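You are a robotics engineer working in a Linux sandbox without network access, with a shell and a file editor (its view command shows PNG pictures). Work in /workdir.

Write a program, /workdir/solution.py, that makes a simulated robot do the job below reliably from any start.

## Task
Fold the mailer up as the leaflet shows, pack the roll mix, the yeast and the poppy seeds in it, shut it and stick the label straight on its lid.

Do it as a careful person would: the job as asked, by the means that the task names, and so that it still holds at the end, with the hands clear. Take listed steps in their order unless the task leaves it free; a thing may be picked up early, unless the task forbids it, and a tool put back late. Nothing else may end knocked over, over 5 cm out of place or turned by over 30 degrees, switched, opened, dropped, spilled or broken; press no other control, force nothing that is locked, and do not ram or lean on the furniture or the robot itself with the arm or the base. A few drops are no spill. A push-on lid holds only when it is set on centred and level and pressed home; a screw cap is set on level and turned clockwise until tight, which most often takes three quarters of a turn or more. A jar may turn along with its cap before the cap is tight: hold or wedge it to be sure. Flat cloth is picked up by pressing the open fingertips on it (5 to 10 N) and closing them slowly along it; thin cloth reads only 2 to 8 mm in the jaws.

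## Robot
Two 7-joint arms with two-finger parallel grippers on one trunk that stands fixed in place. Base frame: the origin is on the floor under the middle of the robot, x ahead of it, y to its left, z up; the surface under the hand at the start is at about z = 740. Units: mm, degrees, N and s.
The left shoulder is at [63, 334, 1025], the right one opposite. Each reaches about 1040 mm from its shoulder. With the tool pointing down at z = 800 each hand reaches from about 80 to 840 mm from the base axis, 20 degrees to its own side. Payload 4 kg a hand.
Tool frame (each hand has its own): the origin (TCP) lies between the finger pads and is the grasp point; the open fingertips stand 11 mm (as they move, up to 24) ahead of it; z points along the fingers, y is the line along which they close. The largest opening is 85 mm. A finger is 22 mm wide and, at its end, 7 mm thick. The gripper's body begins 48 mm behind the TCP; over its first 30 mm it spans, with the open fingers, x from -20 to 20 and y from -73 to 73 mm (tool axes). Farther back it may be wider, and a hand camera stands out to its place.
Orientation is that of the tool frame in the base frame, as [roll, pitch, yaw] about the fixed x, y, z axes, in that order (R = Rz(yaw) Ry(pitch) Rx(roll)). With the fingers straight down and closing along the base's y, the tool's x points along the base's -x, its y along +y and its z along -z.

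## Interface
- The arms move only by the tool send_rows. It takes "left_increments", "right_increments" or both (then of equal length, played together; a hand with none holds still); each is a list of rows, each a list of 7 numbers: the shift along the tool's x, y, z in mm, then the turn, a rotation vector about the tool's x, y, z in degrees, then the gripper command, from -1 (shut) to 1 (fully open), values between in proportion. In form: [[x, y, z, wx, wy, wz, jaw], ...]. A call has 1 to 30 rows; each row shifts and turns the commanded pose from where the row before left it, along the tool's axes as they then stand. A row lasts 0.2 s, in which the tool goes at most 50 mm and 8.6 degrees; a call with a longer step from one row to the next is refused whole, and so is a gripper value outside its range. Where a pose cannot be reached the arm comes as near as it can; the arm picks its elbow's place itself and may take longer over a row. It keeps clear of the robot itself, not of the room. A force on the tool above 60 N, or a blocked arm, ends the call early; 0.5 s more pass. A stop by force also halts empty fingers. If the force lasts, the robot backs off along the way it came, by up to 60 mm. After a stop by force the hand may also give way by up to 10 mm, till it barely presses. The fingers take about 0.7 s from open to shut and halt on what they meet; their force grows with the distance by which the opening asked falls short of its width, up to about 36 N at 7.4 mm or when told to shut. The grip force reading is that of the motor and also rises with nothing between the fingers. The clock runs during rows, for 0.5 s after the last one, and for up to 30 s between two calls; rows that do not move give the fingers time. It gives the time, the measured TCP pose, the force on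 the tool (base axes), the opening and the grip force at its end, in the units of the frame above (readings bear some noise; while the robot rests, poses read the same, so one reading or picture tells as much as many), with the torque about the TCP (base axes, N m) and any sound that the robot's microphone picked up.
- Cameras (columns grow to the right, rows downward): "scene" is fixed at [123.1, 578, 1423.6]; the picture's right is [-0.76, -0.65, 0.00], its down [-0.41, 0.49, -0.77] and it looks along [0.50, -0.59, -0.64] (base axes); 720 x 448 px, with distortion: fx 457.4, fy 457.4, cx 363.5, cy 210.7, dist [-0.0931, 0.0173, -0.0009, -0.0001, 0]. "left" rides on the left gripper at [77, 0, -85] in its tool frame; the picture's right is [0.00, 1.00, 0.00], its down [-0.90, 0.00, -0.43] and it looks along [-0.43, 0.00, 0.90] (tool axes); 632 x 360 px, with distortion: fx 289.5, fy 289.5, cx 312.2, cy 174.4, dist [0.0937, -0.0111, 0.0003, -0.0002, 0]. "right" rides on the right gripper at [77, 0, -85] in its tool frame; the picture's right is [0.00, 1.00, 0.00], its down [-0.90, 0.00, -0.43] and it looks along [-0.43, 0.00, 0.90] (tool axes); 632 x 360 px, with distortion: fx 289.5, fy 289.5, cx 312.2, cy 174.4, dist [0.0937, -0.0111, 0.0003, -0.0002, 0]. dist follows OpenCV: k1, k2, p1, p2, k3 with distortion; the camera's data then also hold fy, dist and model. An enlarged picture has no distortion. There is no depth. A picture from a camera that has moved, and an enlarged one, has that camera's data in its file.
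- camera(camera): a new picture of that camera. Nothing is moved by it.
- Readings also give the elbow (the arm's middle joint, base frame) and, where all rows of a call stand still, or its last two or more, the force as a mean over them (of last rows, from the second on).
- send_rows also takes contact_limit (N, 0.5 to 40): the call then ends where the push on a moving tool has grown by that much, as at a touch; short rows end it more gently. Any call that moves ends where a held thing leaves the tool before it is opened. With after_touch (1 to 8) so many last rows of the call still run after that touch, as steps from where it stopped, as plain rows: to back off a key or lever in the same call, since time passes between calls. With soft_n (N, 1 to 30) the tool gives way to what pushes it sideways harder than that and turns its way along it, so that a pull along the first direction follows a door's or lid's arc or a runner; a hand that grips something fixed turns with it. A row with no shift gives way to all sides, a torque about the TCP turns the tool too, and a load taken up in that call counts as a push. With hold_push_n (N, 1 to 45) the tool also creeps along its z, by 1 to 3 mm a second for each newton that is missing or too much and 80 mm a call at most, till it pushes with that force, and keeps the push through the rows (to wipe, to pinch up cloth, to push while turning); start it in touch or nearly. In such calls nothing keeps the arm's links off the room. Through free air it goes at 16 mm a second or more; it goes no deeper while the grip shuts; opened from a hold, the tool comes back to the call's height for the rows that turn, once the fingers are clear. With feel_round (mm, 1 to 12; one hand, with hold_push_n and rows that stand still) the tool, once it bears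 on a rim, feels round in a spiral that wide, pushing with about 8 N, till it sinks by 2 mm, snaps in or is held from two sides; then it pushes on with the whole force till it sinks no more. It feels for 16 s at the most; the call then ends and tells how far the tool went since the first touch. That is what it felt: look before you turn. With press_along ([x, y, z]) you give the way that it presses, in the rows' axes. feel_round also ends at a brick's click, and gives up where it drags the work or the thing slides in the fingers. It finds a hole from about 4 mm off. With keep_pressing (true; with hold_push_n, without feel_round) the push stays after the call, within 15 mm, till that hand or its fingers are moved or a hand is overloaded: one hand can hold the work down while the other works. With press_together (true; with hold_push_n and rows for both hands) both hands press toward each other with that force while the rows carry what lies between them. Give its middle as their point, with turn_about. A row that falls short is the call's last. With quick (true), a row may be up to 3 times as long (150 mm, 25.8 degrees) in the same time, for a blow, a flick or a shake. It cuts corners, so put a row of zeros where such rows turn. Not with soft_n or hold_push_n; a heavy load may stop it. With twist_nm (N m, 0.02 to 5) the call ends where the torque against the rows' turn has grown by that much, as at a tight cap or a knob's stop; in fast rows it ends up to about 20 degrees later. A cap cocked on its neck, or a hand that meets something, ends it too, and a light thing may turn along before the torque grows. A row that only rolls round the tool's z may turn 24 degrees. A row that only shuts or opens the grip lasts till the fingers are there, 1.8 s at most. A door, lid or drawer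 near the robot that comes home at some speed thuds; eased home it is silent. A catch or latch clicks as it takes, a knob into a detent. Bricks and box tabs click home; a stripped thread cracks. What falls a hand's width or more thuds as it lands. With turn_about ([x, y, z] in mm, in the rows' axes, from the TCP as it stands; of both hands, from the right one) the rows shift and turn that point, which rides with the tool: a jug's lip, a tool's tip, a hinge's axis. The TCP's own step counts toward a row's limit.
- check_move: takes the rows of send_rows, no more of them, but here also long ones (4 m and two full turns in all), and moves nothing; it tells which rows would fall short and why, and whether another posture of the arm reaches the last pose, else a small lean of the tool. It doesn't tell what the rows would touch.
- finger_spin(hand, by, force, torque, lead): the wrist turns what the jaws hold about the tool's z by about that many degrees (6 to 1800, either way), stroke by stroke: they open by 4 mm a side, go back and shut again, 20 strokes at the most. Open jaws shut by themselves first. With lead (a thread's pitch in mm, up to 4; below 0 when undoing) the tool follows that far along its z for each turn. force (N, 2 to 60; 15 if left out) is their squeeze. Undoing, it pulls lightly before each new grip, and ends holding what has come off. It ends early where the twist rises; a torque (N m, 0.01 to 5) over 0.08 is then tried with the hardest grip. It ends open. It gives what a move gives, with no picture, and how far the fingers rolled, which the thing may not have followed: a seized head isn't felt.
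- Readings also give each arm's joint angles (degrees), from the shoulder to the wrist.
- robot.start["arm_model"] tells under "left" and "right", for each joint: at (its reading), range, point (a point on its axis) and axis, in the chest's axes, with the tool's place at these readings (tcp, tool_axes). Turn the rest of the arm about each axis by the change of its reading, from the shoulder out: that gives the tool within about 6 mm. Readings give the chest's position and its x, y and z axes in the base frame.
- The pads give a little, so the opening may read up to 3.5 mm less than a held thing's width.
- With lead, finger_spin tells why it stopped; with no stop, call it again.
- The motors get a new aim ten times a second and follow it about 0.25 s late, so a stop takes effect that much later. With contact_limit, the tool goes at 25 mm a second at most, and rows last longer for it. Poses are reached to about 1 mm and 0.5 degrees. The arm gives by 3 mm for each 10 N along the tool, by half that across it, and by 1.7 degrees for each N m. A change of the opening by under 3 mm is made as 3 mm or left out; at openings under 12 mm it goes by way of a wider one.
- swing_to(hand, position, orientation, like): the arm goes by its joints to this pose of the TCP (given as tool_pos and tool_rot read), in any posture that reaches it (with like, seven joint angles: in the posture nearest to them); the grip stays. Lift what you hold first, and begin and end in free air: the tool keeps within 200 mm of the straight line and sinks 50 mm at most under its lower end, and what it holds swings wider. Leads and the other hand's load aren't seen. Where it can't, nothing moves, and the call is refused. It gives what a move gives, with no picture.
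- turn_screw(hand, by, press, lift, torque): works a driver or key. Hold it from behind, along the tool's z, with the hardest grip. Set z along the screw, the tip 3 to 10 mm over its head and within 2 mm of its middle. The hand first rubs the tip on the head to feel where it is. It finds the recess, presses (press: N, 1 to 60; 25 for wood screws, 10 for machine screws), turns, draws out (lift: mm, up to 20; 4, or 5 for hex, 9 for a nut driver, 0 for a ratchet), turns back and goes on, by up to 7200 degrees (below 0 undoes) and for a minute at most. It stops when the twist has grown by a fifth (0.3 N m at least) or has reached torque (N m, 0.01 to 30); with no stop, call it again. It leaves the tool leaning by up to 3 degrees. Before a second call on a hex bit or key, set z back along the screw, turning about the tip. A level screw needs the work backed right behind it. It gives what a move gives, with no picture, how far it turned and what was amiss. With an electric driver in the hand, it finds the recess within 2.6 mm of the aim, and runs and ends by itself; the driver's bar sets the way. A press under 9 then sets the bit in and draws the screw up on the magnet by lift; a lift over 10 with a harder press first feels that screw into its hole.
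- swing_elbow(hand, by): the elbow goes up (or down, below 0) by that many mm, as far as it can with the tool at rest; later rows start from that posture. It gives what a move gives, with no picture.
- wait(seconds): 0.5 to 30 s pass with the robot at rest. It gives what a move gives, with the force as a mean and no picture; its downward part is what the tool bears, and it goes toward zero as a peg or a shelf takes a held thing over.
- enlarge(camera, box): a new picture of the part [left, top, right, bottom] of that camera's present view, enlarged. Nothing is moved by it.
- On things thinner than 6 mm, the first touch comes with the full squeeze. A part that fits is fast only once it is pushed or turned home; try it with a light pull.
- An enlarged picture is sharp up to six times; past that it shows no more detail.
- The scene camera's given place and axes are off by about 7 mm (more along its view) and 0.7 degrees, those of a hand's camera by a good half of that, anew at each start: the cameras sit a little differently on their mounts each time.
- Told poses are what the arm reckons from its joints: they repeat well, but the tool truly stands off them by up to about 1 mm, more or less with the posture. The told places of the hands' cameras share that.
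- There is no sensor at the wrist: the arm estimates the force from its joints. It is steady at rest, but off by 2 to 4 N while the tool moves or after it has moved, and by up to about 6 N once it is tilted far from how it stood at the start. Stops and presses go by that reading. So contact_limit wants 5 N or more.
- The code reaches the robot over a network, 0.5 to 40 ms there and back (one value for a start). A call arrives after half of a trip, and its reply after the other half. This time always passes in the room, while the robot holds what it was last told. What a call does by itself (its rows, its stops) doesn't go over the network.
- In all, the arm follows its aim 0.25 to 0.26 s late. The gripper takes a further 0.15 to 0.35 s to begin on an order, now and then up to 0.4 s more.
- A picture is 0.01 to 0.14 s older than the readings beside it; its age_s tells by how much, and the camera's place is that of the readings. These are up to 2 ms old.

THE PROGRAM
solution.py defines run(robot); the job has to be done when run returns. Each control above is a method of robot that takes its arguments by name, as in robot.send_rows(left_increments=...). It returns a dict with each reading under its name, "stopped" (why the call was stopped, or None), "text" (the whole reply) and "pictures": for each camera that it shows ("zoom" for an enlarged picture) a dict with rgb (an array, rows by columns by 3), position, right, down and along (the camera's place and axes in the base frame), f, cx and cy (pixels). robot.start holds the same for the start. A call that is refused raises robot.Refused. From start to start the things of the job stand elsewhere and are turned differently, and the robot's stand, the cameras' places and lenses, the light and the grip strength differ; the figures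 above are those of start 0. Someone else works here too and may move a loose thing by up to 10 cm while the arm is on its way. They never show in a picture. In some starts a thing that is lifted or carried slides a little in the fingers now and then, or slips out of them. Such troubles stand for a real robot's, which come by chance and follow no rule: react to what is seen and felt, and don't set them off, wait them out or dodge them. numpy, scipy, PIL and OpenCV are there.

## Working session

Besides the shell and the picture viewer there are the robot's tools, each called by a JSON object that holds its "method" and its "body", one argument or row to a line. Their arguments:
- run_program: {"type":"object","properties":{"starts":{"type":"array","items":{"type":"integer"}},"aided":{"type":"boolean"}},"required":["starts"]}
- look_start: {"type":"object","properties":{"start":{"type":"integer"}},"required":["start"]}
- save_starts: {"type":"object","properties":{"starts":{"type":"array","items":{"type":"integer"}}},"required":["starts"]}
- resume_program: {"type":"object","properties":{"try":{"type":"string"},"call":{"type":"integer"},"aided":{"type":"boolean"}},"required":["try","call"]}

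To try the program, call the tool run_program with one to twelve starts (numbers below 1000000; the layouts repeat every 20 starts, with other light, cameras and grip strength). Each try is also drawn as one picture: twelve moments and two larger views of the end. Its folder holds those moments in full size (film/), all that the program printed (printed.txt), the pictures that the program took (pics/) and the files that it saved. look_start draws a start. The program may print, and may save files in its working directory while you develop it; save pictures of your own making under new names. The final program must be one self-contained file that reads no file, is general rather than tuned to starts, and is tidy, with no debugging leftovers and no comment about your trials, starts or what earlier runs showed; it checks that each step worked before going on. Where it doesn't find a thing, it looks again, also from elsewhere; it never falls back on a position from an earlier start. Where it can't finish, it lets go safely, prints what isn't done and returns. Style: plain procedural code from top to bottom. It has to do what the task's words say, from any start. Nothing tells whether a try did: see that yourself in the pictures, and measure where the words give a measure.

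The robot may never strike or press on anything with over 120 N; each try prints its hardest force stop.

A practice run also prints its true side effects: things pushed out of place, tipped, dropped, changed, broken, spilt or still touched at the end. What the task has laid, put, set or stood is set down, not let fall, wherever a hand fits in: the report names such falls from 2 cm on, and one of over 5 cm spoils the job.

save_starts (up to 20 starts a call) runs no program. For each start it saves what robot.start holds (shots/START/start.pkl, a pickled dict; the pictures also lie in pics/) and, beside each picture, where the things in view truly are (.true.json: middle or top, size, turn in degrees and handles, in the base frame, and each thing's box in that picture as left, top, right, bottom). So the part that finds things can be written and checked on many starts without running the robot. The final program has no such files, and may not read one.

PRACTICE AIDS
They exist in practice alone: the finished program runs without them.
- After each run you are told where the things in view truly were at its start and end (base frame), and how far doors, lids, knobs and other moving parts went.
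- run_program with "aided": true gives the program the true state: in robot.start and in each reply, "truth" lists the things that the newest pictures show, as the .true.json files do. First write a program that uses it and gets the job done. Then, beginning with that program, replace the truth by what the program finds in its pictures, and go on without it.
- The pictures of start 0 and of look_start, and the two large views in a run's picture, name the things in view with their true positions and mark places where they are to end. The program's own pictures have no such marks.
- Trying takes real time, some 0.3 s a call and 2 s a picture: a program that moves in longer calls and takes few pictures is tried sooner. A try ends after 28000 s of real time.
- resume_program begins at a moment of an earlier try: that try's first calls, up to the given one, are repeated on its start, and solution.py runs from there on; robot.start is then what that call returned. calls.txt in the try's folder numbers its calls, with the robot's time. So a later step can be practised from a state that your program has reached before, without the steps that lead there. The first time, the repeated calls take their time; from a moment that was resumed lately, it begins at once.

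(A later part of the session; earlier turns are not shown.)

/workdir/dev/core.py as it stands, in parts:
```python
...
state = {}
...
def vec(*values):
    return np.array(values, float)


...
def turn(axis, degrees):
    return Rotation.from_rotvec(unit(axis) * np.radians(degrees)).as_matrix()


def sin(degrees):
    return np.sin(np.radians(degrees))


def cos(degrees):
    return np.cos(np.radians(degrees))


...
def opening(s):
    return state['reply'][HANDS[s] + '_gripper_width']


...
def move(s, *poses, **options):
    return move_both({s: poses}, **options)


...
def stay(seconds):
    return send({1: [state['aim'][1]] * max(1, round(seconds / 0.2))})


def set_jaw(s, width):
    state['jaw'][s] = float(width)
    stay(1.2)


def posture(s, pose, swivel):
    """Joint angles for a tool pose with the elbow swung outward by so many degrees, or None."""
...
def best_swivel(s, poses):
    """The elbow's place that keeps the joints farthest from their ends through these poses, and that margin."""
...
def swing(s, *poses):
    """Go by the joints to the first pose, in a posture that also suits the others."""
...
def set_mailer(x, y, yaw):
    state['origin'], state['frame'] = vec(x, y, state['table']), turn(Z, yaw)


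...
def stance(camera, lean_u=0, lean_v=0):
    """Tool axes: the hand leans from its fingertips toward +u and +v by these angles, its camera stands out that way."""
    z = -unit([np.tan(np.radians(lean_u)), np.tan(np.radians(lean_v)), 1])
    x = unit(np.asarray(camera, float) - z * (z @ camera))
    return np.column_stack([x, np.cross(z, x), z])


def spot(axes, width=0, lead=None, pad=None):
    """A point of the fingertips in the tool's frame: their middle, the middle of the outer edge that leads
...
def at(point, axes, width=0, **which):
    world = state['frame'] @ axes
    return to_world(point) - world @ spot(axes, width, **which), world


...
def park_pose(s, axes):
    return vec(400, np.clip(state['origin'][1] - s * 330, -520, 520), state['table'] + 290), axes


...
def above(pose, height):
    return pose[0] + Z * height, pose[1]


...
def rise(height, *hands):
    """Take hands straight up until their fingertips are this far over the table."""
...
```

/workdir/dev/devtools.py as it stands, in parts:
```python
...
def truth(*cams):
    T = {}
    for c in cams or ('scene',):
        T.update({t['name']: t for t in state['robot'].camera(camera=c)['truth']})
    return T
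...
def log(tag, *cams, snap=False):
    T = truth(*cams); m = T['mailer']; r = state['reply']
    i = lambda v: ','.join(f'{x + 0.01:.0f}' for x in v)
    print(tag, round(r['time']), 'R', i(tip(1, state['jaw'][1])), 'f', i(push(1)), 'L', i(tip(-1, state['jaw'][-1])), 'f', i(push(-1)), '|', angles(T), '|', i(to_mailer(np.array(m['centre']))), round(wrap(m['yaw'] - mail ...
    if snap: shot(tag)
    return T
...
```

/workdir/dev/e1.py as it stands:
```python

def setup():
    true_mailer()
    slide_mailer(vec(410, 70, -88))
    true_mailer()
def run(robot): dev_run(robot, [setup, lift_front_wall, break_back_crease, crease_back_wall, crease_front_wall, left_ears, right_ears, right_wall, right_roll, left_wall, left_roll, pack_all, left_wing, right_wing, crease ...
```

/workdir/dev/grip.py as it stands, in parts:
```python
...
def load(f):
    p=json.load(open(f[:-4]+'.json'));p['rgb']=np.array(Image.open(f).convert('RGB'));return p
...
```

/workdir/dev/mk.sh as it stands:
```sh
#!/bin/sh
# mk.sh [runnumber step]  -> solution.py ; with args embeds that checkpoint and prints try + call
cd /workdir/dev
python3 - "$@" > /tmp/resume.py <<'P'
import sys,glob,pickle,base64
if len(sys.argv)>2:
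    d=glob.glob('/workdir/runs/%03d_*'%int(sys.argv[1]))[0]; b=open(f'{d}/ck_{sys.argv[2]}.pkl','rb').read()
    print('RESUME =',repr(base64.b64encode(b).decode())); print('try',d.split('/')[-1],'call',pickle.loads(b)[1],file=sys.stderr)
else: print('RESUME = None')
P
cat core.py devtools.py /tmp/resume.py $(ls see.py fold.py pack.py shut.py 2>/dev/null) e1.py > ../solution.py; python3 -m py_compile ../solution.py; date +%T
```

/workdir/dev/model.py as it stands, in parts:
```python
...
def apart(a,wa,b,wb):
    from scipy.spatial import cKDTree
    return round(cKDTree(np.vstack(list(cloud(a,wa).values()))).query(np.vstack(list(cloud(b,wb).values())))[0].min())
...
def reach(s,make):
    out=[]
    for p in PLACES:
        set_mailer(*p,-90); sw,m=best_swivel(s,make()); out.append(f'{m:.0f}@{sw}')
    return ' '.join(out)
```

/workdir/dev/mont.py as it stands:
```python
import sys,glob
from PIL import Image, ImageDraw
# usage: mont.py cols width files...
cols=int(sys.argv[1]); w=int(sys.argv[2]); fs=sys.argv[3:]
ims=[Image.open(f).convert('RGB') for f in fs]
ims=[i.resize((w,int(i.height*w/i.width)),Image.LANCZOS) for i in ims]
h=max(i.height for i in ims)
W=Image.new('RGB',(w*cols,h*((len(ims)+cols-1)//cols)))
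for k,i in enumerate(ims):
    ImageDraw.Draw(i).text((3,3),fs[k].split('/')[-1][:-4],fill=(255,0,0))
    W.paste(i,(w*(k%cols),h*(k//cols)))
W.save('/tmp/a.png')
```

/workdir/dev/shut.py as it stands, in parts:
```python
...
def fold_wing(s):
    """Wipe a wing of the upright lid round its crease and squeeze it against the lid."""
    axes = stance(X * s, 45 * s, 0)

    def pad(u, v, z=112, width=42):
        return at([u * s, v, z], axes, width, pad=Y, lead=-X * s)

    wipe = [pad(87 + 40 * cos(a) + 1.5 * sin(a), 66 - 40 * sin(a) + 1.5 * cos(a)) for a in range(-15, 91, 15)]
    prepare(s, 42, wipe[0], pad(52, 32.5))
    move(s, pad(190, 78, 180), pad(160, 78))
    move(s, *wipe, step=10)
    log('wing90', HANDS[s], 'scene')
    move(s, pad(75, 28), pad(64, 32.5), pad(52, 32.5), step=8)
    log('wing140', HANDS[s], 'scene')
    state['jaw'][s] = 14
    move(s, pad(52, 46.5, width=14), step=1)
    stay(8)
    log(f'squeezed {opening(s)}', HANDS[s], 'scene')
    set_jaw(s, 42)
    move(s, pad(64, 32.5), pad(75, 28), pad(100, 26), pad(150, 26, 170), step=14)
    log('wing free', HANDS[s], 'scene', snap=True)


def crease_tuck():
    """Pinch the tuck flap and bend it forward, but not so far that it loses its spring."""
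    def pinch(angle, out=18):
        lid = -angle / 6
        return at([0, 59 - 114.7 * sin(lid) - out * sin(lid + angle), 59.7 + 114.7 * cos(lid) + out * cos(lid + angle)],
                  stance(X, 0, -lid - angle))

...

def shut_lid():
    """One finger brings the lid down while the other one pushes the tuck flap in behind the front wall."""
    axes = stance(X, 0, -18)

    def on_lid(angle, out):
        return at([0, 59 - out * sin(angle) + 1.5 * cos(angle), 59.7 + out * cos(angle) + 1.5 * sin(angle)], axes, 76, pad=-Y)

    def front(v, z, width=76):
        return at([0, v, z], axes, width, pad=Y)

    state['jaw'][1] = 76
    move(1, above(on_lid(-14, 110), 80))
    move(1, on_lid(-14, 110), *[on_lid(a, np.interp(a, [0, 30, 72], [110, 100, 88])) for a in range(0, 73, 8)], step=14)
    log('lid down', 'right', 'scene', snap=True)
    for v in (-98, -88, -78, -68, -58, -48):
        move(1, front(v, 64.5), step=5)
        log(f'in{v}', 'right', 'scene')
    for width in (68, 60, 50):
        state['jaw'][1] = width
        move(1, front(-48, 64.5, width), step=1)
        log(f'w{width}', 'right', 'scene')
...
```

```bash
cd /workdir && cat > /tmp/t.py <<'E'
exec(open('/workdir/dev/model.py').read())
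A=dict(FW=90,BW=90,RFE=90,LFE=90,RBE=90,LBE=90,ROW=90,LOW=90,RWT=84,LWT=84,RIW=96,LIW=96)
def st(s): return at([93 * s, -16, 63.8], stance(X * s, 20 * s, 0), 62, lead=-X * s)
def pinch(s,angle,cam,side,u,out=18):
    lid = -angle / 6
    return at([u*s, 59 - 114.7 * sin(lid) - out * sin(lid + angle), 59.7 + 114.7 * cos(lid) + out * cos(lid + angle)], turn(X,lid+angle)@stance(cam*s, side*s, 0))
for s in (1,-1):
  for cam in (X,-X):
    for side,u in ((0,0),(20,30),(35,50),(50,55),(70,55),(89,55)):
        r=reach(s,lambda:[pinch(s,a,cam,side,u) for a in (0,24,48,72)])
        set_mailer(410,70,-90)
        print(s,cam[0],side,r,[apart(pinch(s,a,cam,side,u),0,st(-s),62) for a in (0,36,72)])
set_mailer(410,70,-90)
for a in (0,24,48,72): print(posture(1,pinch(1,a,X,0,0),20))
E
python3 /tmp/t.py
```

```text
1 1.0 0 -57@70 -40@-20 -40@70 -180@20 -42@70 [91, 74, 48]
1 1.0 20 -180@20 -44@70 0@-20 -34@70 -26@-20 [121, 120, 116]
1 1.0 35 -180@20 -10@-20 4@20 3@-20 3@-10 [141, 140, 141]
1 1.0 50 -180@20 6@10 13@20 18@10 6@20 [147, 146, 146]
1 1.0 70 14@20 17@20 31@20 33@20 20@20 [151, 149, 149]
1 1.0 89 33@20 33@20 39@20 49@20 38@20 [152, 152, 152]
1 -1.0 0 14@20 32@20 22@20 -180@20 34@20 [56, 32, 9]
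1 -1.0 20 -180@20 24@20 6@20 32@20 12@20 [121, 108, 82]
1 -1.0 35 -180@20 11@20 3@50 21@40 3@30 [141, 140, 137]
1 -1.0 50 -180@20 8@70 -0@70 9@70 4@70 [147, 146, 146]
1 -1.0 70 -69@20 -25@70 -20@70 -43@-20 -55@-20 [151, 149, 149]
1 -1.0 89 -14@70 -50@-20 -6@70 -24@70 -23@70 [152, 152, 152]
-1 1.0 0 -50@70 -180@20 -36@70 -41@70 -50@70 [91, 74, 48]
-1 1.0 20 -29@-20 -180@20 -15@-20 -180@20 -180@20 [121, 120, 116]
-1 1.0 35 -180@20 -180@20 9@0 5@20 -180@20 [141, 140, 141]
-1 1.0 50 -180@20 4@20 14@20 18@20 4@20 [147, 146, 146]
-1 1.0 70 13@20 23@20 29@20 38@20 22@20 [151, 149, 149]
-1 1.0 89 31@20 35@20 44@20 30@20 40@20 [152, 152, 152]
-1 -1.0 0 28@20 -180@20 35@20 6@20 14@20 [56, 32, 9]
-1 -1.0 20 5@20 -180@20 15@20 -180@20 -180@20 [121, 108, 82]
-1 -1.0 35 -180@20 -180@20 9@50 5@70 -180@20 [141, 140, 137]
-1 -1.0 50 -180@20 -15@70 3@70 18@70 -3@70 [147, 146, 146]
-1 -1.0 70 -63@-20 -3@70 -48@-20 1@70 -26@70 [151, 149, 149]
-1 -1.0 89 -28@70 -3@70 -12@70 1@70 -8@70 [152, 152, 152]
[  30.7   42.   -28.1   65.6   18.9   76.8 -146.9]
[  33.    34.4  -33.6   85.6   41.7   60.8 -170. ]
[ 40.1  34.  -35.3 101.2  72.   59.6 156.4]
[ 51.4  41.6 -30.7 111.2  95.4  74.1 127. ]
```

```bash
cd /workdir && python3 - <<'E'
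s=open('/workdir/dev/shut.py').read()
a=s.index('    def pinch(angle'); b=s.index("def shut_lid")
s=s[:a]+'''    def pinch(angle, u=52):
        tuck, lid = angle * 7 / 8, -angle / 8
        return at([u, 59 - 114.7 * sin(lid) - 28 * sin(tuck), 59.7 + 114.7 * cos(lid) + 28 * cos(tuck)],
                  turn(X, tuck) @ stance(X, 78, 0))

    state['jaw'][1] = 36
    move(1, pinch(0, 130), pinch(0), step=20)
    set_jaw(1, 0)
    log(f'tuck pinched {opening(1)}', 'right', 'scene')
    move(1, *[pinch(a) for a in range(8, 73, 8)], step=10)
    stay(6)
    log('tuck bent', 'right', 'scene', snap=True)
    move(1, *[pinch(a) for a in range(64, 39, -8)], step=10)
    set_jaw(1, 24)
    move(1, pinch(40, 150), step=20)
    log('tuck free', 'right', 'scene')


'''+s[b:]
s=s.replace("stance(X * s, 45 * s, 0)","stance(X * s, 55 * s, 0)").replace("pad(52, 32.5)","pad(56, 33)").replace("state['jaw'][s] = 14\n    move(s, pad(52, 46.5, width=14), step=1)","state['jaw'][s] = 13\n    move(s, pad(56, 47.5, width=13), step=5)")
s=s.replace("    move(1, above(on_lid(-14, 110), 80))\n","    move(1, at([150, 60, 260], axes), above(on_lid(-14, 110), 90))\n")
open('/workdir/dev/shut.py','w').write(s)
E
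sh dev/mk.sh 38 pack_all
```

```text
23:18:20try 038_start1 call 388
```

{"method": "resume_program", "body": {
  "try": "038_start1",
  "call": 388,
  "aided": true
}}

```text
start 1: the program ran to its end; ended at 765 s after 201 calls; force stops 0; side effects: none; picture: runs/039_start1/film.png
truly, at the start (base frame, mm): mailer middle [401.0, 103.0, 741.0], turned -104.0 degrees; roll mix middle [614.0, 396.0, 756.0], turned -65.0 degrees; mailer inside top [405.0, 102.0, 743.0], turned -104.0 degrees; yeast middle [407.0, 440.0, 750.0], turned -83.0 degrees; poppy seeds middle [559.0, 270.0, 750.0], turned 98.0 degrees; label middle [534.0, -235.0, 815.0], turned -78.0 degrees; mailer right back ear middle [456.0, -36.0, 741.0], turned to 0.0 degrees (shut 90.0, open 0.0); mailer right lid wing middle [546.0, -44.0, 741.0], turned to 0.0 degrees (shut 90.0, open 0.0); mailer right wall top middle [363.0, -53.0, 741.0], turned to 0.0 degrees (shut 90.0, open 0.0); mailer right outer wall middle [370.0, -21.0, 741.0], turned to -0.0 degrees (shut 90.0, open 0.0); mailer right inner wall middle [355.0, -84.0, 741.0], turned to 0.0 degrees (shut 90.0, open 0.0); label feeder middle [569.0, -227.0, 777.0], turned -78.0 degrees; mailer back wall middle [486.0, 82.0, 741.0], turned to -0.0 degrees (shut 90.0, open 0.0); mailer lid middle [570.0, 61.0, 741.0], turned to -0.0 degrees (shut 90.0, open 0.0); mailer right front ear middle [288.0, 6.0, 741.0], turned to -0.0 degrees (shut 90.0, open 0.0); mailer left inner wall middle [446.0, 289.0, 741.0], turned to 0.0 degrees (shut 90.0, open 0.0)
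truly, at the end (base frame, mm): mailer middle [416.0, 82.0, 741.0], turned -92.0 degrees; roll mix middle [419.0, 133.0, 759.0], turned 178.0 degrees; yeast middle [440.0, 58.0, 753.0], turned -93.0 degrees; poppy seeds middle [392.0, 61.0, 753.0], turned 87.0 degrees; label middle [534.0, -235.0, 815.0], turned -78.0 degrees; mailer lid middle [416.0, 82.0, 797.0], turned to 91.1 degrees (shut 90.0, open 0.0); mailer front wall middle [356.0, 84.0, 770.0], turned to 89.3 degrees (shut 90.0, open 0.0); mailer left wall top middle [420.0, 177.0, 800.0], turned to 83.6 degrees (shut 90.0, open 0.0); mailer tuck flap middle [359.0, 84.0, 769.0], turned to 88.4 degrees (shut 90.0, open 0.0); mailer left lid wing middle [419.0, 167.0, 776.0], turned to 95.4 degrees (shut 90.0, open 0.0); mailer right wall top middle [412.0, -13.0, 800.0], turned to 81.7 degrees (shut 90.0, open 0.0); mailer left inner wall middle [420.0, 173.0, 772.0], turned to 95.7 degrees (shut 90.0, open 0.0); mailer left outer wall middle [420.0, 180.0, 771.0], turned to 89.6 degrees (shut 90.0, open 0.0); mailer left front ear middle [387.0, 178.0, 769.0], turned to 89.5 degrees (shut 90.0, open 0.0); mailer right lid wing middle [412.0, -3.0, 776.0], turned to 95.7 degrees (shut 90.0, open 0.0); mailer right front ear middle [378.0, -12.0, 769.0], turned to 89.5 degrees (shut 90.0, open 0.0)
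truly, parts that move: mailer right back ear turns from 90 (shut) to 0 (open) degrees: 0 at the start, 0 to 89.6 on the way, 89.5 at the end; mailer right lid wing turns from 90 (shut) to 0 (open) degrees: 0 at the start, -0.2 to 161.1 on the way, 95.7 at the end; mailer right wall top turns from 90 (shut) to 0 (open) degrees: 0 at the start, 0 to 81.9 on the way, 81.7 at the end; mailer right outer wall turns from 90 (shut) to 0 (open) degrees: -0 at the start, -0 to 90 on the way, 89.6 at the end; mailer right inner wall turns from 90 (shut) to 0 (open) degrees: 0 at the start, 0 to 97.5 on the way, 97.5 at the end; mailer back wall turns from 90 (shut) to 0 (open) degrees: -0 at the start, -0 to 91.1 on the way, 91.1 at the end; mailer lid turns from 90 (shut) to 0 (open) degrees: -0 at the start, -5 to 91.2 on the way, 91.1 at the end; mailer right front ear turns from 90 (shut) to 0 (open) degrees: -0 at the start, -0 to 89.6 on the way, 89.5 at the end
cked 588 R 331,3,265 f 0,-1,1 L -178,-24,120 f -1,-1,-1 |  | 0,0,1 0 0
[ 22.2 -21.9  13. ] 87.0 0
steady 598 R 104,-18,57 f -1,2,-28 L -178,-24,120 f -1,-0,-1 |  | 0,0,1 0 0
wing90 619 R 104,-18,57 f -2,2,-28 L -95,47,104 f 2,-2,-2 | LLW=88 | 0,0,2 1 0
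wing140 620 R 103,-18,57 f -1,2,-28 L -62,53,103 f 2,-1,-2 | LLW=140 | 0,0,1 1 0
squeezed 13.6 631 R 104,-18,57 f -2,2,-28 L -63,53,104 f -2,-2,-3 | LLW=160 L=0 | 0,0,1 1 0
wing free 636 R 104,-17,57 f -2,2,-28 L -156,47,161 f -1,-2,-1 | LLW=95 L=-1 | 0,0,1 1 0
  ! 638 ['stopped in row 3 (right hand): LEFT']
steady 650 R 104,-20,190 f -0,1,2 L -103,-18,57 f -3,-1,-33 |  | 0,0,2 0 0
wing90 661 R 95,47,104 f -4,-2,2 L -104,-18,57 f -0,-1,-34 | L=3 RLW=87 | 0,0,3 -1 1
wing140 663 R 62,53,104 f -2,0,4 L -103,-18,57 f -1,-2,-34 | L=-1 RLW=140 | 0,0,2 -1 0
squeezed 13.2 674 R 62,54,103 f -2,-0,2 L -103,-18,57 f -0,-2,-35 | L=1 RLW=161 | 0,0,1 -1 0
wing free 678 R 157,47,162 f -0,0,4 L -103,-18,57 f -0,-2,-34 | L=-1 RLW=96 | 0,0,1 -1 0
tuck pinched 2.8 683 R 52,58,202 f -1,0,3 L -103,-18,57 f -0,-2,-34 | L=0 TF=0 | 0,0,1 -1 0
tuck bent 692 R 51,51,186 f 0,1,3 L -103,-18,57 f -1,-2,-34 | BW=87 L=-5 TF=70 | 0,0,1 0 0
tuck free 698 R 150,53,197 f -0,-1,3 L -103,-18,57 f -1,-2,-34 | BW=89 L=-1 TF=39 | 0,0,1 0 0
lid down 708 R 1,-61,78 f 0,-2,0 L -103,-18,57 f -1,-1,-34 | L=69 | 0,0,1 0 0
in-98 709 R 0,-61,78 f -1,-3,1 L -103,-18,57 f -1,-1,-34 |  | 0,0,1 0 0
in-88 710 R 0,-54,78 f -1,5,-2 L -103,-18,57 f -1,-1,-33 | BW=90 TF=42 | 0,0,1 0 0
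in-78 711 R 0,-46,80 f -3,8,-5 L -103,-18,57 f -0,-1,-33 | BW=87 TF=49 | 0,0,1 0 0
in-68 712 R 0,-38,82 f -7,11,-8 L -103,-18,57 f -0,-1,-33 | BW=84 TF=56 | 0,0,1 0 0
in-58 713 R 0,-24,86 f -7,10,-15 L -103,-18,57 f -0,-1,-33 | L=62 TF=74 | -0,1,1 0 0
in-48 715 R 0,-12,78 f 1,1,-0 L -104,-18,57 f -1,-2,-31 | BW=91 L=54 TF=112 | -0,1,1 0 0
w68 721 R 1,-15,77 f 0,1,1 L -104,-18,57 f -1,-1,-31 | L=60 TF=115 | -0,1,1 0 0
w60 728 R 1,-19,76 f 0,2,-0 L -104,-18,57 f -1,-2,-31 | L=65 TF=117 | -0,1,1 0 0
w50 735 R 1,-24,74 f -1,2,-0 L -104,-18,57 f -1,-2,-31 | L=70 TF=116 | -0,1,1 0 0
  ! 737 ['stopped in row 4 (right hand): LEFT']
nearly 740 R -1,-50,59 f -0,-2,0 L -104,-18,57 f 1,0,-35 | L=84 TF=95 | -0,1,1 0 0
home 741 R -0,-50,49 f -1,0,0 L -104,-18,57 f 1,0,-35 | L=91 TF=88 | -0,1,1 0 0
let go 751 R -1,-49,120 f -1,-0,2 L -104,-18,57 f 1,0,-35 |  | -0,1,1 0 0
  ! 753 ['stopped in row 3 (left hand): LEFT']
alone 765 R -0,-50,120 f 0,-0,1 L -104,-19,150 f -2,-1,0 |  | -0,1,1 0 0
real 548
```

View /workdir/runs/039_start1/film.png

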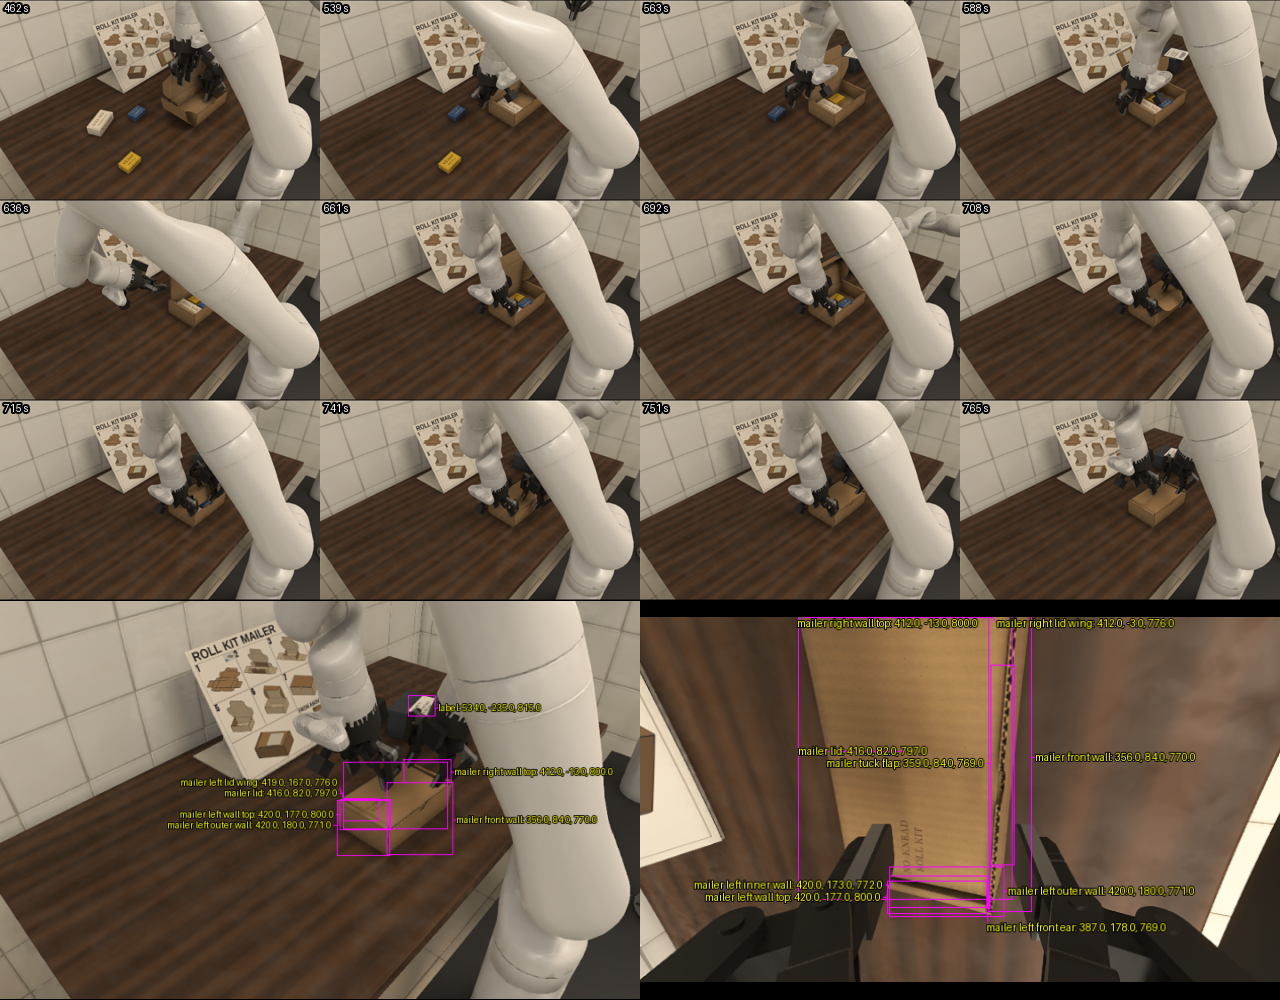

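```bash
cd /workdir && head -20 runs/039_start1/printed.txt | cut -c1-200; ls runs/039_start1/
```

```text
roll mix -65.0 51.6 9.5
laid 527 R 325,-2,265 f -0,-0,2 L -24,2,21 f 0,-1,-5 | L=-1 | 0,0,1 0 0
packed 539 R 325,-2,265 f -1,-0,2 L -200,2,120 f -2,-1,-1 |  | -5,1,1 -1 0
[-51.1   3.2  19. ] 177.0 0
  ! 542 ['swing -1 sw 20 margin 7']
yeast -173.0 59.6 7.0
  ! 557 ['stopped in row 5 (left hand): the force on the tool changed by as much as was asked; the commanded pose now li']
laid 557 R 330,3,265 f 0,-1,2 L 22,26,10 f -0,-0,-3 |  | -1,-0,1 0 0
packed 563 R 330,3,265 f 1,-1,1 L -179,25,119 f -1,-1,-2 | TF=1 | -1,-0,1 0 0
[21.7 26.2 13. ] -93.0 0
  ! 566 ['swing -1 sw 20 margin 8']
poppy seeds -172.0 59.2 8.6
  ! 582 ['stopped in row 5 (left hand): the force on the tool changed by as much as was asked; the commanded pose now li']
laid 582 R 331,3,265 f -0,0,2 L 22,-22,11 f 1,0,-2 |  | 0,0,1 0 0
packed 588 R 331,3,265 f 0,-1,1 L -178,-24,120 f -1,-1,-1 |  | 0,0,1 0 0
[ 22.2 -21.9  13. ] 87.0 0
steady 598 R 104,-18,57 f -1,2,-28 L -178,-24,120 f -1,-0,-1 |  | 0,0,1 0 0
wing90 619 R 104,-18,57 f -2,2,-28 L -95,47,104 f 2,-2,-2 | LLW=88 | 0,0,2 1 0
wing140 620 R 103,-18,57 f -1,2,-28 L -62,53,103 f 2,-1,-2 | LLW=140 | 0,0,1 1 0
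squeezed 13.6 631 R 104,-18,57 f -2,2,-28 L -63,53,104 f -2,-2,-3 | LLW=160 L=0 | 0,0,1 1 0
calls.txt
ck_crease_tuck.pkl
ck_end.pkl
ck_left_wing.pkl
ck_pack_all.pkl
ck_right_wing.pkl
ck_shut_lid.pkl
film
film.png
pics
printed.txt
s07_packed.png
s08_packed.png
s09_packed.png
s10_wing free.png
s11_wing free.png
s12_tuck bent.png
s13_lid down.png
s14_entered.png
s15_let go.png
s16_alone.png
solution.py
```

```bash
cd /workdir && python3 - <<'E'
import json,glob
for s in range(20):
    T={}
    for f in glob.glob(f'shots/{s}/**/*.true.json',recursive=True):
        d=json.load(open(f)); 
        for t in (d if isinstance(d,list) else d.get('things',d)): T[t['name']]=t
    if s==0: print(T.get('label'),T.get('label feeder')); print([k for k in T])
    g=lambda n: (T[n]['centre'][:2],T[n]['yaw']) if n in T else None
    print(s,g('mailer'),g('label'),g('label feeder'),g('roll mix'),g('yeast'),g('poppy seeds'))
E
cat > dev/label.py <<'E'


def view_label():
    T = truth('scene', 'right'); t = T['label']; print(t, T['label feeder'])
    move(-1, (park_pose(-1, None)[0], state['aim'][-1][1]))
    R = turn(Z, t['yaw']); c = np.array(t['centre'])
    rise(250, 1)
    for name, point, axes in (('top', [0, -60, 90], stance(Y, 0, -10)), ('front', [0, -130, -10], stance(Y, 0, -55)), ('side', [-120, -30, -10], stance(X, -55, 0))):
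        w = R @ axes
        pose = (c + R @ np.array(point) - w @ spot(axes, 85), w)
        state['jaw'][1] = 85
        rise(250, 1)
        try: swing(1, above(pose, 240 - point[2] - 75), pose)
        except Exception as e: print(name, e); continue
        move(1, pose)
        state['robot'].camera(camera='right')
        state['robot'].enlarge(camera='right', box=[158, 60, 474, 240])
E
sed -i 's/shut_lid\])/shut_lid, view_label])/' dev/e1.py; sed -i 's/shut.py 2/shut.py label.py 2/' dev/mk.sh; sh dev/mk.sh 39 end
```

```text
{'name': 'label', 'centre': [695.0, -220.0, 815.0], 'size': [95.0, 95.0, 0.0], 'yaw': -124.0, 'tilt': 0, 'foot_top_z': [814.0, 816.0]} {'name': 'label feeder', 'centre': [724.0, -239.0, 777.0], 'size': [120.0, 118.0, 75.0], 'yaw': -124.0, 'tilt': 0, 'foot_top_z': [740.0, 815.0]}
['mailer', 'roll mix', 'mailer inside', 'yeast', 'poppy seeds', 'label', 'mailer right inner wall', 'mailer right wall top', 'mailer right outer wall', 'mailer right back ear', 'mailer right front ear', 'mailer left inner wall', 'mailer right lid wing', 'label feeder', 'mailer left wall top', 'mailer back wall']
0 ([496.0, 42.0], -88.0) ([695.0, -220.0], -124.0) ([724.0, -239.0], -124.0) ([765.0, 245.0], 35.0) ([458.0, 318.0], -99.0) ([640.0, 270.0], -116.0)
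1 ([401.0, 103.0], -104.0) ([534.0, -235.0], -78.0) ([569.0, -227.0], -78.0) ([614.0, 396.0], -65.0) ([407.0, 440.0], -83.0) ([559.0, 270.0], 98.0)
2 ([369.0, -78.0], -85.0) ([630.0, -336.0], -74.0) ([664.0, -326.0], -74.0) ([643.0, 184.0], 33.0) ([664.0, 74.0], 73.0) ([575.0, 279.0], -177.0)
3 ([429.0, 58.0], -78.0) ([650.0, -226.0], -122.0) None ([552.0, 302.0], 164.0) ([526.0, 396.0], -22.0) ([552.0, 485.0], -125.0)
4 ([376.0, 89.0], -101.0) ([435.0, -354.0], -78.0) None ([542.0, 251.0], -22.0) ([374.0, 412.0], 85.0) ([495.0, 410.0], 29.0)
5 ([396.0, 64.0], -116.0) ([473.0, -299.0], -87.0) None ([624.0, 267.0], 134.0) ([482.0, 422.0], 111.0) ([513.0, 330.0], -60.0)
6 ([412.0, 18.0], -68.0) ([507.0, -283.0], -106.0) None ([681.0, 360.0], -120.0) ([492.0, 366.0], 160.0) ([589.0, 395.0], -76.0)
7 ([509.0, -124.0], -95.0) ([567.0, -449.0], -55.0) ([596.0, -429.0], -55.0) ([707.0, 158.0], 92.0) ([423.0, 126.0], -47.0) ([525.0, 281.0], 145.0)
8 ([541.0, 52.0], 141.0) ([474.0, -325.0], -91.0) ([509.0, -326.0], -91.0) ([550.0, 260.0], -107.0) ([423.0, 306.0], 62.0) ([513.0, 451.0], -94.0)
9 ([370.0, 5.0], -107.0) ([443.0, -317.0], -74.0) ([478.0, -307.0], -74.0) ([694.0, 278.0], 95.0) ([493.0, 349.0], 39.0) ([566.0, 160.0], 180.0)
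10 ([358.0, -98.0], -71.0) ([549.0, -366.0], -73.0) None ([605.0, 128.0], 175.0) ([352.0, 286.0], 120.0) ([405.0, 187.0], -3.0)
11 ([477.0, 66.0], -103.0) ([511.0, -204.0], -94.0) ([546.0, -206.0], -94.0) ([711.0, 310.0], -15.0) ([497.0, 369.0], 64.0) ([617.0, 422.0], 48.0)
12 ([373.0, 236.0], -106.0) ([505.0, -227.0], -64.0) None ([683.0, 452.0], -106.0) ([511.0, 572.0], -141.0) ([713.0, 295.0], -115.0)
13 ([517.0, 39.0], -89.0) ([633.0, -195.0], -65.0) ([665.0, -180.0], -65.0) ([698.0, 312.0], -30.0) ([461.0, 393.0], -4.0) ([612.0, 462.0], -2.0)
14 ([512.0, -156.0], 18.0) ([448.0, -391.0], -106.0) ([482.0, -401.0], -106.0) ([608.0, 203.0], 115.0) ([358.0, 250.0], -129.0) ([554.0, 329.0], 77.0)
15 ([541.0, 14.0], -128.0) ([644.0, -306.0], -70.0) ([677.0, -294.0], -70.0) ([515.0, 408.0], -106.0) ([506.0, 255.0], 150.0) ([396.0, 237.0], -56.0)
16 ([467.0, -2.0], -58.0) ([632.0, -314.0], -64.0) ([664.0, -299.0], -64.0) ([642.0, 319.0], 34.0) ([411.0, 258.0], -2.0) ([495.0, 279.0], -175.0)
17 ([517.0, 136.0], -119.0) ([746.0, -303.0], -103.0) None ([695.0, 354.0], 153.0) ([446.0, 372.0], 118.0) ([540.0, 435.0], 178.0)
18 ([527.0, 25.0], -52.0) ([508.0, -294.0], -111.0) None ([589.0, 316.0], 113.0) ([478.0, 312.0], -149.0) ([683.0, 390.0], -107.0)
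19 ([467.0, -36.0], -71.0) ([653.0, -350.0], -62.0) None ([693.0, 252.0], 54.0) ([496.0, 253.0], 176.0) ([422.0, 330.0], 132.0)
23:30:29try 039_start1 call 589
```

{"method": "resume_program", "body": {
  "try": "039_start1",
  "call": 589,
  "aided": true
}}

```text
start 1: the program crashed; ended at 765 s after 2 calls; force stops 0; side effects: none; picture: runs/040_start1/film.png
truly, at the start (base frame, mm): mailer middle [401.0, 103.0, 741.0], turned -104.0 degrees; roll mix middle [614.0, 396.0, 756.0], turned -65.0 degrees; mailer inside top [405.0, 102.0, 743.0], turned -104.0 degrees; yeast middle [407.0, 440.0, 750.0], turned -83.0 degrees; poppy seeds middle [559.0, 270.0, 750.0], turned 98.0 degrees; label middle [534.0, -235.0, 815.0], turned -78.0 degrees; mailer right back ear middle [456.0, -36.0, 741.0], turned to 0.0 degrees (shut 90.0, open 0.0); mailer right lid wing middle [546.0, -44.0, 741.0], turned to 0.0 degrees (shut 90.0, open 0.0); mailer right wall top middle [363.0, -53.0, 741.0], turned to 0.0 degrees (shut 90.0, open 0.0); mailer right outer wall middle [370.0, -21.0, 741.0], turned to -0.0 degrees (shut 90.0, open 0.0); mailer right inner wall middle [355.0, -84.0, 741.0], turned to 0.0 degrees (shut 90.0, open 0.0); label feeder middle [569.0, -227.0, 777.0], turned -78.0 degrees; mailer back wall middle [486.0, 82.0, 741.0], turned to -0.0 degrees (shut 90.0, open 0.0); mailer lid middle [570.0, 61.0, 741.0], turned to -0.0 degrees (shut 90.0, open 0.0); mailer right front ear middle [288.0, 6.0, 741.0], turned to -0.0 degrees (shut 90.0, open 0.0); mailer left inner wall middle [446.0, 289.0, 741.0], turned to 0.0 degrees (shut 90.0, open 0.0)
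truly, at the end (base frame, mm): mailer middle [416.0, 82.0, 741.0], turned -92.0 degrees; roll mix middle [419.0, 133.0, 759.0], turned 178.0 degrees; mailer inside top [420.0, 82.0, 743.0], turned -92.0 degrees; poppy seeds middle [392.0, 61.0, 753.0], turned 87.0 degrees; label middle [534.0, -235.0, 815.0], turned -78.0 degrees; mailer lid middle [416.0, 82.0, 797.0], turned to 91.1 degrees (shut 90.0, open 0.0); mailer front wall middle [356.0, 84.0, 770.0], turned to 89.3 degrees (shut 90.0, open 0.0); mailer left wall top middle [420.0, 177.0, 800.0], turned to 83.6 degrees (shut 90.0, open 0.0); mailer tuck flap middle [359.0, 84.0, 769.0], turned to 88.4 degrees (shut 90.0, open 0.0); mailer left lid wing middle [419.0, 167.0, 776.0], turned to 95.4 degrees (shut 90.0, open 0.0); mailer right wall top middle [412.0, -13.0, 800.0], turned to 81.7 degrees (shut 90.0, open 0.0); mailer left inner wall middle [420.0, 173.0, 772.0], turned to 95.7 degrees (shut 90.0, open 0.0); mailer left outer wall middle [420.0, 180.0, 771.0], turned to 89.6 degrees (shut 90.0, open 0.0); mailer left front ear middle [387.0, 178.0, 769.0], turned to 89.5 degrees (shut 90.0, open 0.0); mailer right lid wing middle [412.0, -3.0, 776.0], turned to 95.7 degrees (shut 90.0, open 0.0); mailer right inner wall middle [412.0, -9.0, 772.0], turned to 97.5 degrees (shut 90.0, open 0.0)
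truly, parts that move: mailer right back ear turns from 90 (shut) to 0 (open) degrees: 0 at the start, 0 to 0 on the way, 0 at the end; mailer right lid wing turns from 90 (shut) to 0 (open) degrees: 0 at the start, -0.2 to 161.1 on the way, 95.7 at the end; mailer right wall top turns from 90 (shut) to 0 (open) degrees: 0 at the start, 0 to 81.8 on the way, 81.7 at the end; mailer right outer wall turns from 90 (shut) to 0 (open) degrees: -0 at the start, -0 to 90 on the way, 89.6 at the end; mailer right inner wall turns from 90 (shut) to 0 (open) degrees: 0 at the start, 0 to 97.5 on the way, 97.5 at the end; mailer back wall turns from 90 (shut) to 0 (open) degrees: -0 at the start, -0 to 91.1 on the way, 91.1 at the end; mailer lid turns from 90 (shut) to 0 (open) degrees: -0 at the start, -5 to 91.2 on the way, 91.1 at the end; mailer right front ear turns from 90 (shut) to 0 (open) degrees: -0 at the start, -0 to -0 on the way, -0 at the end
Traceback (most recent call last):
  File "solution.py", line 821, in run
    def run(robot): dev_run(robot, [setup, lift_front_wall, break_back_crease, crease_back_wall, crease_front_wall, left_ears, right_ears, right_wall, right_roll, left_wall, left_roll, pack_all, left_wing, right_wing, crease_tuck, shut_lid, view_label])
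                    ~~~~~~~^^^^^^^^^^^^^^^^^^^^^^^^^^^^^^^^^^^^^^^^^^^^^^^^^^^^^^^^^^^^^^^^^^^^^^^^^^^^^^^^^^^^^^^^^^^^^^^^^^^^^^^^^^^^^^^^^^^^^^^^^^^^^^^^^^^^^^^^^^^^^^^^^^^^^^^^^^^^^^^^^^^^^^^^^^^^^^^^^^^^^^^^^^^^^^^^^^^^^^^^^^^^^^^^^^^^^^^^^^^^^^^^^^
  File "solution.py", line 340, in dev_run
    try: f()
         ~^^
  File "solution.py", line 632, in view_label
    T = truth('scene', 'right'); t = T['label']; print(t, T['label feeder'])
                                                          ~^^^^^^^^^^^^^^^^
KeyError: 'label feeder'
```

```bash
cd /workdir && sed -i "s/print(t, T\['label feeder'\])/print(t)/" dev/label.py && sh dev/mk.sh 39 end
```

```text
23:38:58try 039_start1 call 589
```

{"method": "resume_program", "body": {
  "try": "039_start1",
  "call": 589,
  "aided": true
}}

```text
start 1: the program ran to its end; ended at 789 s after 15 calls; force stops 0; side effects: none; picture: runs/041_start1/film.png
truly, at the start (base frame, mm): mailer middle [401.0, 103.0, 741.0], turned -104.0 degrees; roll mix middle [614.0, 396.0, 756.0], turned -65.0 degrees; mailer inside top [405.0, 102.0, 743.0], turned -104.0 degrees; yeast middle [407.0, 440.0, 750.0], turned -83.0 degrees; poppy seeds middle [559.0, 270.0, 750.0], turned 98.0 degrees; label middle [534.0, -235.0, 815.0], turned -78.0 degrees; mailer right back ear middle [456.0, -36.0, 741.0], turned to 0.0 degrees (shut 90.0, open 0.0); mailer right lid wing middle [546.0, -44.0, 741.0], turned to 0.0 degrees (shut 90.0, open 0.0); mailer right wall top middle [363.0, -53.0, 741.0], turned to 0.0 degrees (shut 90.0, open 0.0); mailer right outer wall middle [370.0, -21.0, 741.0], turned to -0.0 degrees (shut 90.0, open 0.0); mailer right inner wall middle [355.0, -84.0, 741.0],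 turned to 0.0 degrees (shut 90.0, open 0.0); label feeder middle [569.0, -227.0, 777.0], turned -78.0 degrees; mailer back wall middle [486.0, 82.0, 741.0], turned to -0.0 degrees (shut 90.0, open 0.0); mailer lid middle [570.0, 61.0, 741.0], turned to -0.0 degrees (shut 90.0, open 0.0); mailer right front ear middle [288.0, 6.0, 741.0], turned to -0.0 degrees (shut 90.0, open 0.0); mailer left inner wall middle [446.0, 289.0, 741.0], turned to 0.0 degrees (shut 90.0, open 0.0)
truly, at the end (base frame, mm): label middle [534.0, -235.0, 815.0], turned -78.0 degrees; mailer right wall top middle [412.0, -13.0, 800.0], turned to 81.7 degrees (shut 90.0, open 0.0); mailer right outer wall middle [411.0, -17.0, 771.0], turned to 89.6 degrees (shut 90.0, open 0.0); mailer right inner wall middle [412.0, -9.0, 772.0], turned to 97.5 degrees (shut 90.0, open 0.0); label feeder middle [569.0, -227.0, 777.0], turned -78.0 degrees; mailer back wall middle [474.0, 79.0, 771.0], turned to 91.1 degrees (shut 90.0, open 0.0); mailer lid middle [416.0, 82.0, 797.0], turned to 91.1 degrees (shut 90.0, open 0.0); mailer tuck flap middle [359.0, 84.0, 769.0], turned to 88.4 degrees (shut 90.0, open 0.0); mailer front wall middle [356.0, 84.0, 770.0], turned to 89.3 degrees (shut 90.0, open 0.0); mailer left lid wing middle [419.0, 167.0, 776.0], turned to 95.4 degrees (shut 90.0, open 0.0); mailer left inner wall middle [420.0, 173.0, 772.0], turned to 95.7 degrees (shut 90.0, open 0.0); mailer left wall top middle [420.0, 177.0, 800.0], turned to 83.6 degrees (shut 90.0, open 0.0); mailer left outer wall middle [420.0, 180.0, 771.0], turned to 89.6 degrees (shut 90.0, open 0.0); roll kit leaflet middle [806.0, 6.0, 873.0], turned -88.0 degrees
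truly, parts that move: mailer right back ear turns from 90 (shut) to 0 (open) degrees: 0 at the start, 0 to 0 on the way, 0 at the end; mailer right lid wing turns from 90 (shut) to 0 (open) degrees: 0 at the start, 0 to 95.7 on the way, 95.7 at the end; mailer right wall top turns from 90 (shut) to 0 (open) degrees: 0 at the start, 0 to 81.7 on the way, 81.7 at the end; mailer right outer wall turns from 90 (shut) to 0 (open) degrees: -0 at the start, -0 to 89.6 on the way, 89.6 at the end; mailer right inner wall turns from 90 (shut) to 0 (open) degrees: 0 at the start, 0 to 97.5 on the way, 97.5 at the end; mailer back wall turns from 90 (shut) to 0 (open) degrees: -0 at the start, -0 to 91.1 on the way, 91.1 at the end; mailer lid turns from 90 (shut) to 0 (open) degrees: -0 at the start, -0 to 91.1 on the way, 91.1 at the end; mailer right front ear turns from 90 (shut) to 0 (open) degrees: -0 at the start, -0 to -0 on the way, -0 at the end
{'name': 'label', 'centre': [534.0, -235.0, 815.0], 'size': [95.0, 95.0, 0.0], 'yaw': -78.0, 'tilt': 0, 'foot_top_z': [814.0, 816.0]}
front a pose is out of reach
real 20
```

```bash
cd /workdir; ls runs/041_start1/pics | tail -14; python3 dev/mont.py 2 632 $(ls runs/041_start1/pics/*.png | tail -4)
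```

```text
651_zoom.json
651_zoom.png
652_scene.json
652_scene.png
653_right.json
653_right.png
659_right.json
659_right.png
660_zoom.json
660_zoom.png
665_right.json
665_right.png
666_zoom.json
666_zoom.png
```

View /tmp/a.png

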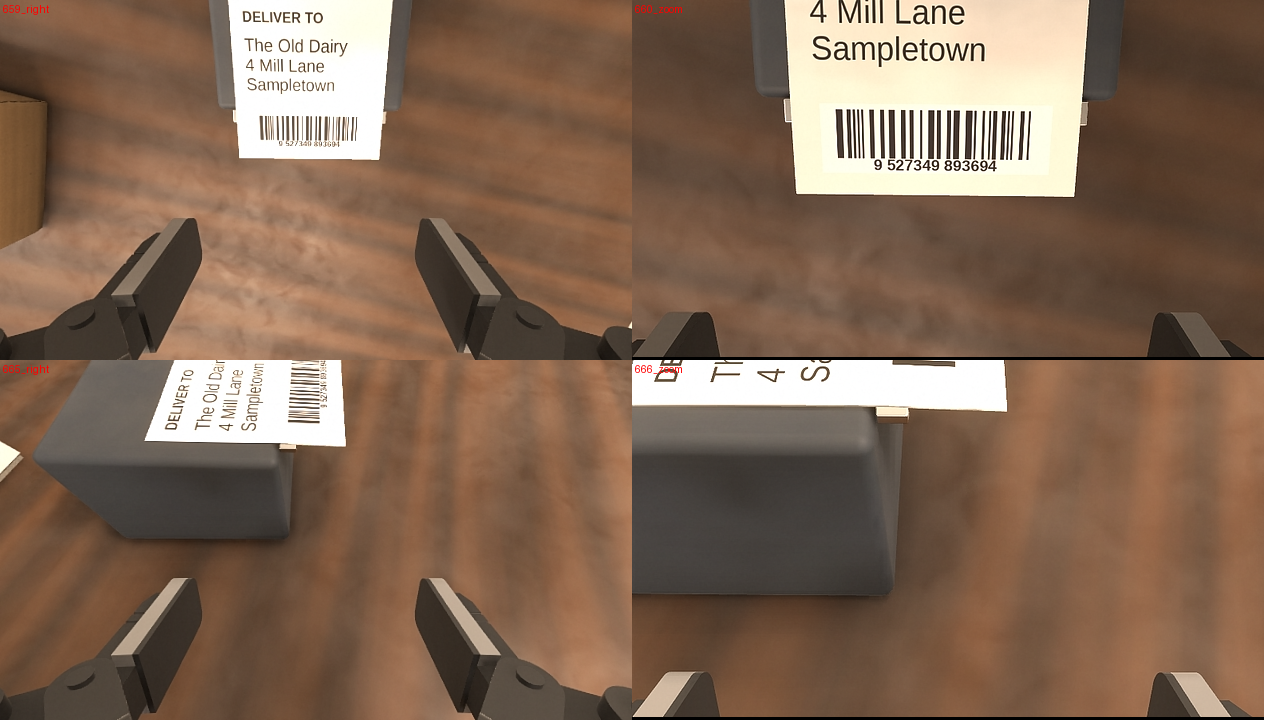

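```bash
cd /workdir && cat > dev/layouts.py <<'E'
import json,glob
LAY={}
for s in range(20):
    T={}
    for f in glob.glob(f'/workdir/shots/{s}/**/*.true.json',recursive=True):
        d=json.load(open(f))
        for t in (d if isinstance(d,list) else d.get('things',d)): T[t['name']]=t
    LAY[s]=T
E
cat > /tmp/t.py <<'E'
exec(open('/workdir/dev/model.py').read()); exec(open('/workdir/dev/layouts.py').read())
def grip(head,pitch,cam):
    z=vec(0,cos(pitch),-sin(pitch)); x=X*cam
    return turn(Z,head)@np.column_stack([x,np.cross(z,x),z])
set_mailer(420,70,-90)
for cam in (1,-1):
  print('cam',cam)
  for s,T in LAY.items():
    t=T['label']; R=turn(Z,t['yaw']); c=np.array(t['centre']); out=[]
    for head in (0,15,30,45,60,75,90):
        g=grip(head,8,cam); w=R@g; p=(c+R@vec(0,-35,0)-w@spot(g,0),w)
        put=at([22,-15,125],turn(X,-45)@g)
        m=best_swivel(1,[p,above(p,100)])[1]; m2=best_swivel(1,[p,above(p,100),put])[1]
        q=p[0]-309.5*w[:,2]
        out.append(f'{m:4.0f}/{m2:4.0f}{"*" if q[0]<170 else " "}')
    print(f'{s:2}',c[:2],t['yaw'],' '.join(out))
E
python3 /tmp/t.py
```

```text
cam 1
 0 [ 695. -220.] -124.0   21/  21    18/  18    13/   8    -6/  -6    13/   6    24/  16    39/  29 
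 1 [ 534. -235.] -78.0 -180/-180  -180/-180  -180/-180    15/   3    31/   6    38/  16    24/  24 
 2 [ 630. -336.] -74.0    2/  -1    14/ -50    30/   8    47/   3    33/   6    20/  16    -7/  -7 
 3 [ 650. -226.] -122.0   18/  18    17/  17     6/   6    -1/  -1     6/   6    18/  16    33/  29 
 4 [ 435. -354.] -78.0 -180/-180* -180/-180*    6/   6*   20/   3    34/   6    29/  16    21/  21 
 5 [ 473. -299.] -87.0 -180/-180* -180/-180* -180/-180*    6/   3    21/   6    35/  16    30/  29 
 6 [ 507. -283.] -106.0 -180/-180* -180/-180* -180/-180* -180/-180     2/   2    17/  16    33/  29 
 7 [ 567. -449.] -55.0   28/  28    44/  18    31/   8    19/   3    -1/  -1  -180/-180  -180/-180 
 8 [ 474. -325.] -91.0 -180/-180* -180/-180* -180/-180*    5/   3    20/   6    35/  16    30/  29 
 9 [ 443. -317.] -74.0 -180/-180* -180/-180*    5/   4    19/   3    33/   6    30/  16    18/  18 
10 [ 549. -366.] -73.0 -180/-180     8/ -50    24/   8    40/   3    31/   6    21/  16     6/   6 
11 [ 511. -204.] -94.0 -180/-180* -180/-180* -180/-180  -180/-180     7/   6    22/  16    38/  29 
12 [ 505. -227.] -64.0 -180/-180  -180/-180    11/   8    26/   3    40/   6    27/  16    20/  20 
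13 [ 633. -195.] -65.0    1/ -89    12/ -50    27/   8    44/   3    37/   6    21/  16    -1/  -1 
14 [ 448. -391.] -106.0 -180/-180* -180/-180* -180/-180* -180/-180*   12/   6    27/  16    36/  29 
15 [ 644. -306.] -70.0    5/   2    17/ -50    33/   8    45/   3    31/   6    20/  16  -180/-180 
16 [ 632. -314.] -64.0    9/   9    23/ -50    40/   8    39/   3    24/   6     7/   7  -180/-180 
17 [ 746. -303.] -103.0   19/  19    -6/  -3    19/   8    29/   3    45/   6    48/  16    32/  29 
18 [ 508. -294.] -111.0 -180/-180* -180/-180* -180/-180* -180/-180  -180/-180    14/  14    29/  29 
19 [ 653. -350.] -62.0   17/  17    33/  18    47/   8    33/   3    18/   6  -180/-180  -180/-180 
cam -1
 0 [ 695. -220.] -124.0   21/  21    18/  18    13/   8    -6/  -6    13/   6    24/  16    39/  29 
 1 [ 534. -235.] -78.0 -180/-180  -180/-180  -180/-180    15/   3    31/   6    38/  16    24/  24 
 2 [ 630. -336.] -74.0    2/  -1    14/ -50    30/   8    47/   3    33/   6    20/  16    -7/  -7 
 3 [ 650. -226.] -122.0   18/  18    17/  17     6/   6    -1/  -1     6/   6    18/  16    33/  29 
 4 [ 435. -354.] -78.0 -180/-180* -180/-180*    6/   6*   20/   3    34/   6    29/  16    21/  21 
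 5 [ 473. -299.] -87.0 -180/-180* -180/-180* -180/-180*    6/   3    21/   6    35/  16    30/  29 
 6 [ 507. -283.] -106.0 -180/-180* -180/-180* -180/-180* -180/-180     2/   2    17/  16    33/  29 
 7 [ 567. -449.] -55.0   28/  28    44/  18    31/   8    19/   3    -1/  -1  -180/-180  -180/-180 
 8 [ 474. -325.] -91.0 -180/-180* -180/-180* -180/-180*    5/   3    20/   6    35/  16    30/  29 
 9 [ 443. -317.] -74.0 -180/-180* -180/-180*    5/   4    19/   3    33/   6    30/  16    18/  18 
10 [ 549. -366.] -73.0 -180/-180     8/ -50    24/   8    40/   3    31/   6    21/  16     6/   6 
11 [ 511. -204.] -94.0 -180/-180* -180/-180* -180/-180  -180/-180     7/   6    22/  16    38/  29 
12 [ 505. -227.] -64.0 -180/-180  -180/-180    11/   8    26/   3    40/   6    27/  16    20/  20 
13 [ 633. -195.] -65.0    1/ -89    12/ -50    27/   8    44/   3    37/   6    21/  16    -1/  -1 
14 [ 448. -391.] -106.0 -180/-180* -180/-180* -180/-180* -180/-180*   12/   6    27/  16    36/  29 
15 [ 644. -306.] -70.0    5/   2    17/ -50    33/   8    45/   3    31/   6    20/  16  -180/-180 
16 [ 632. -314.] -64.0    9/   9    23/ -50    40/   8    39/   3    24/   6     7/   7  -180/-180 
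17 [ 746. -303.] -103.0   19/  19    -6/  -3    19/   8    29/   3    45/   6    46/  16    31/  29 
18 [ 508. -294.] -111.0 -180/-180* -180/-180* -180/-180* -180/-180  -180/-180    14/  14    29/  29 
19 [ 653. -350.] -62.0   17/  17    33/  18    47/   8    33/   3    18/   6  -180/-180  -180/-180 
```

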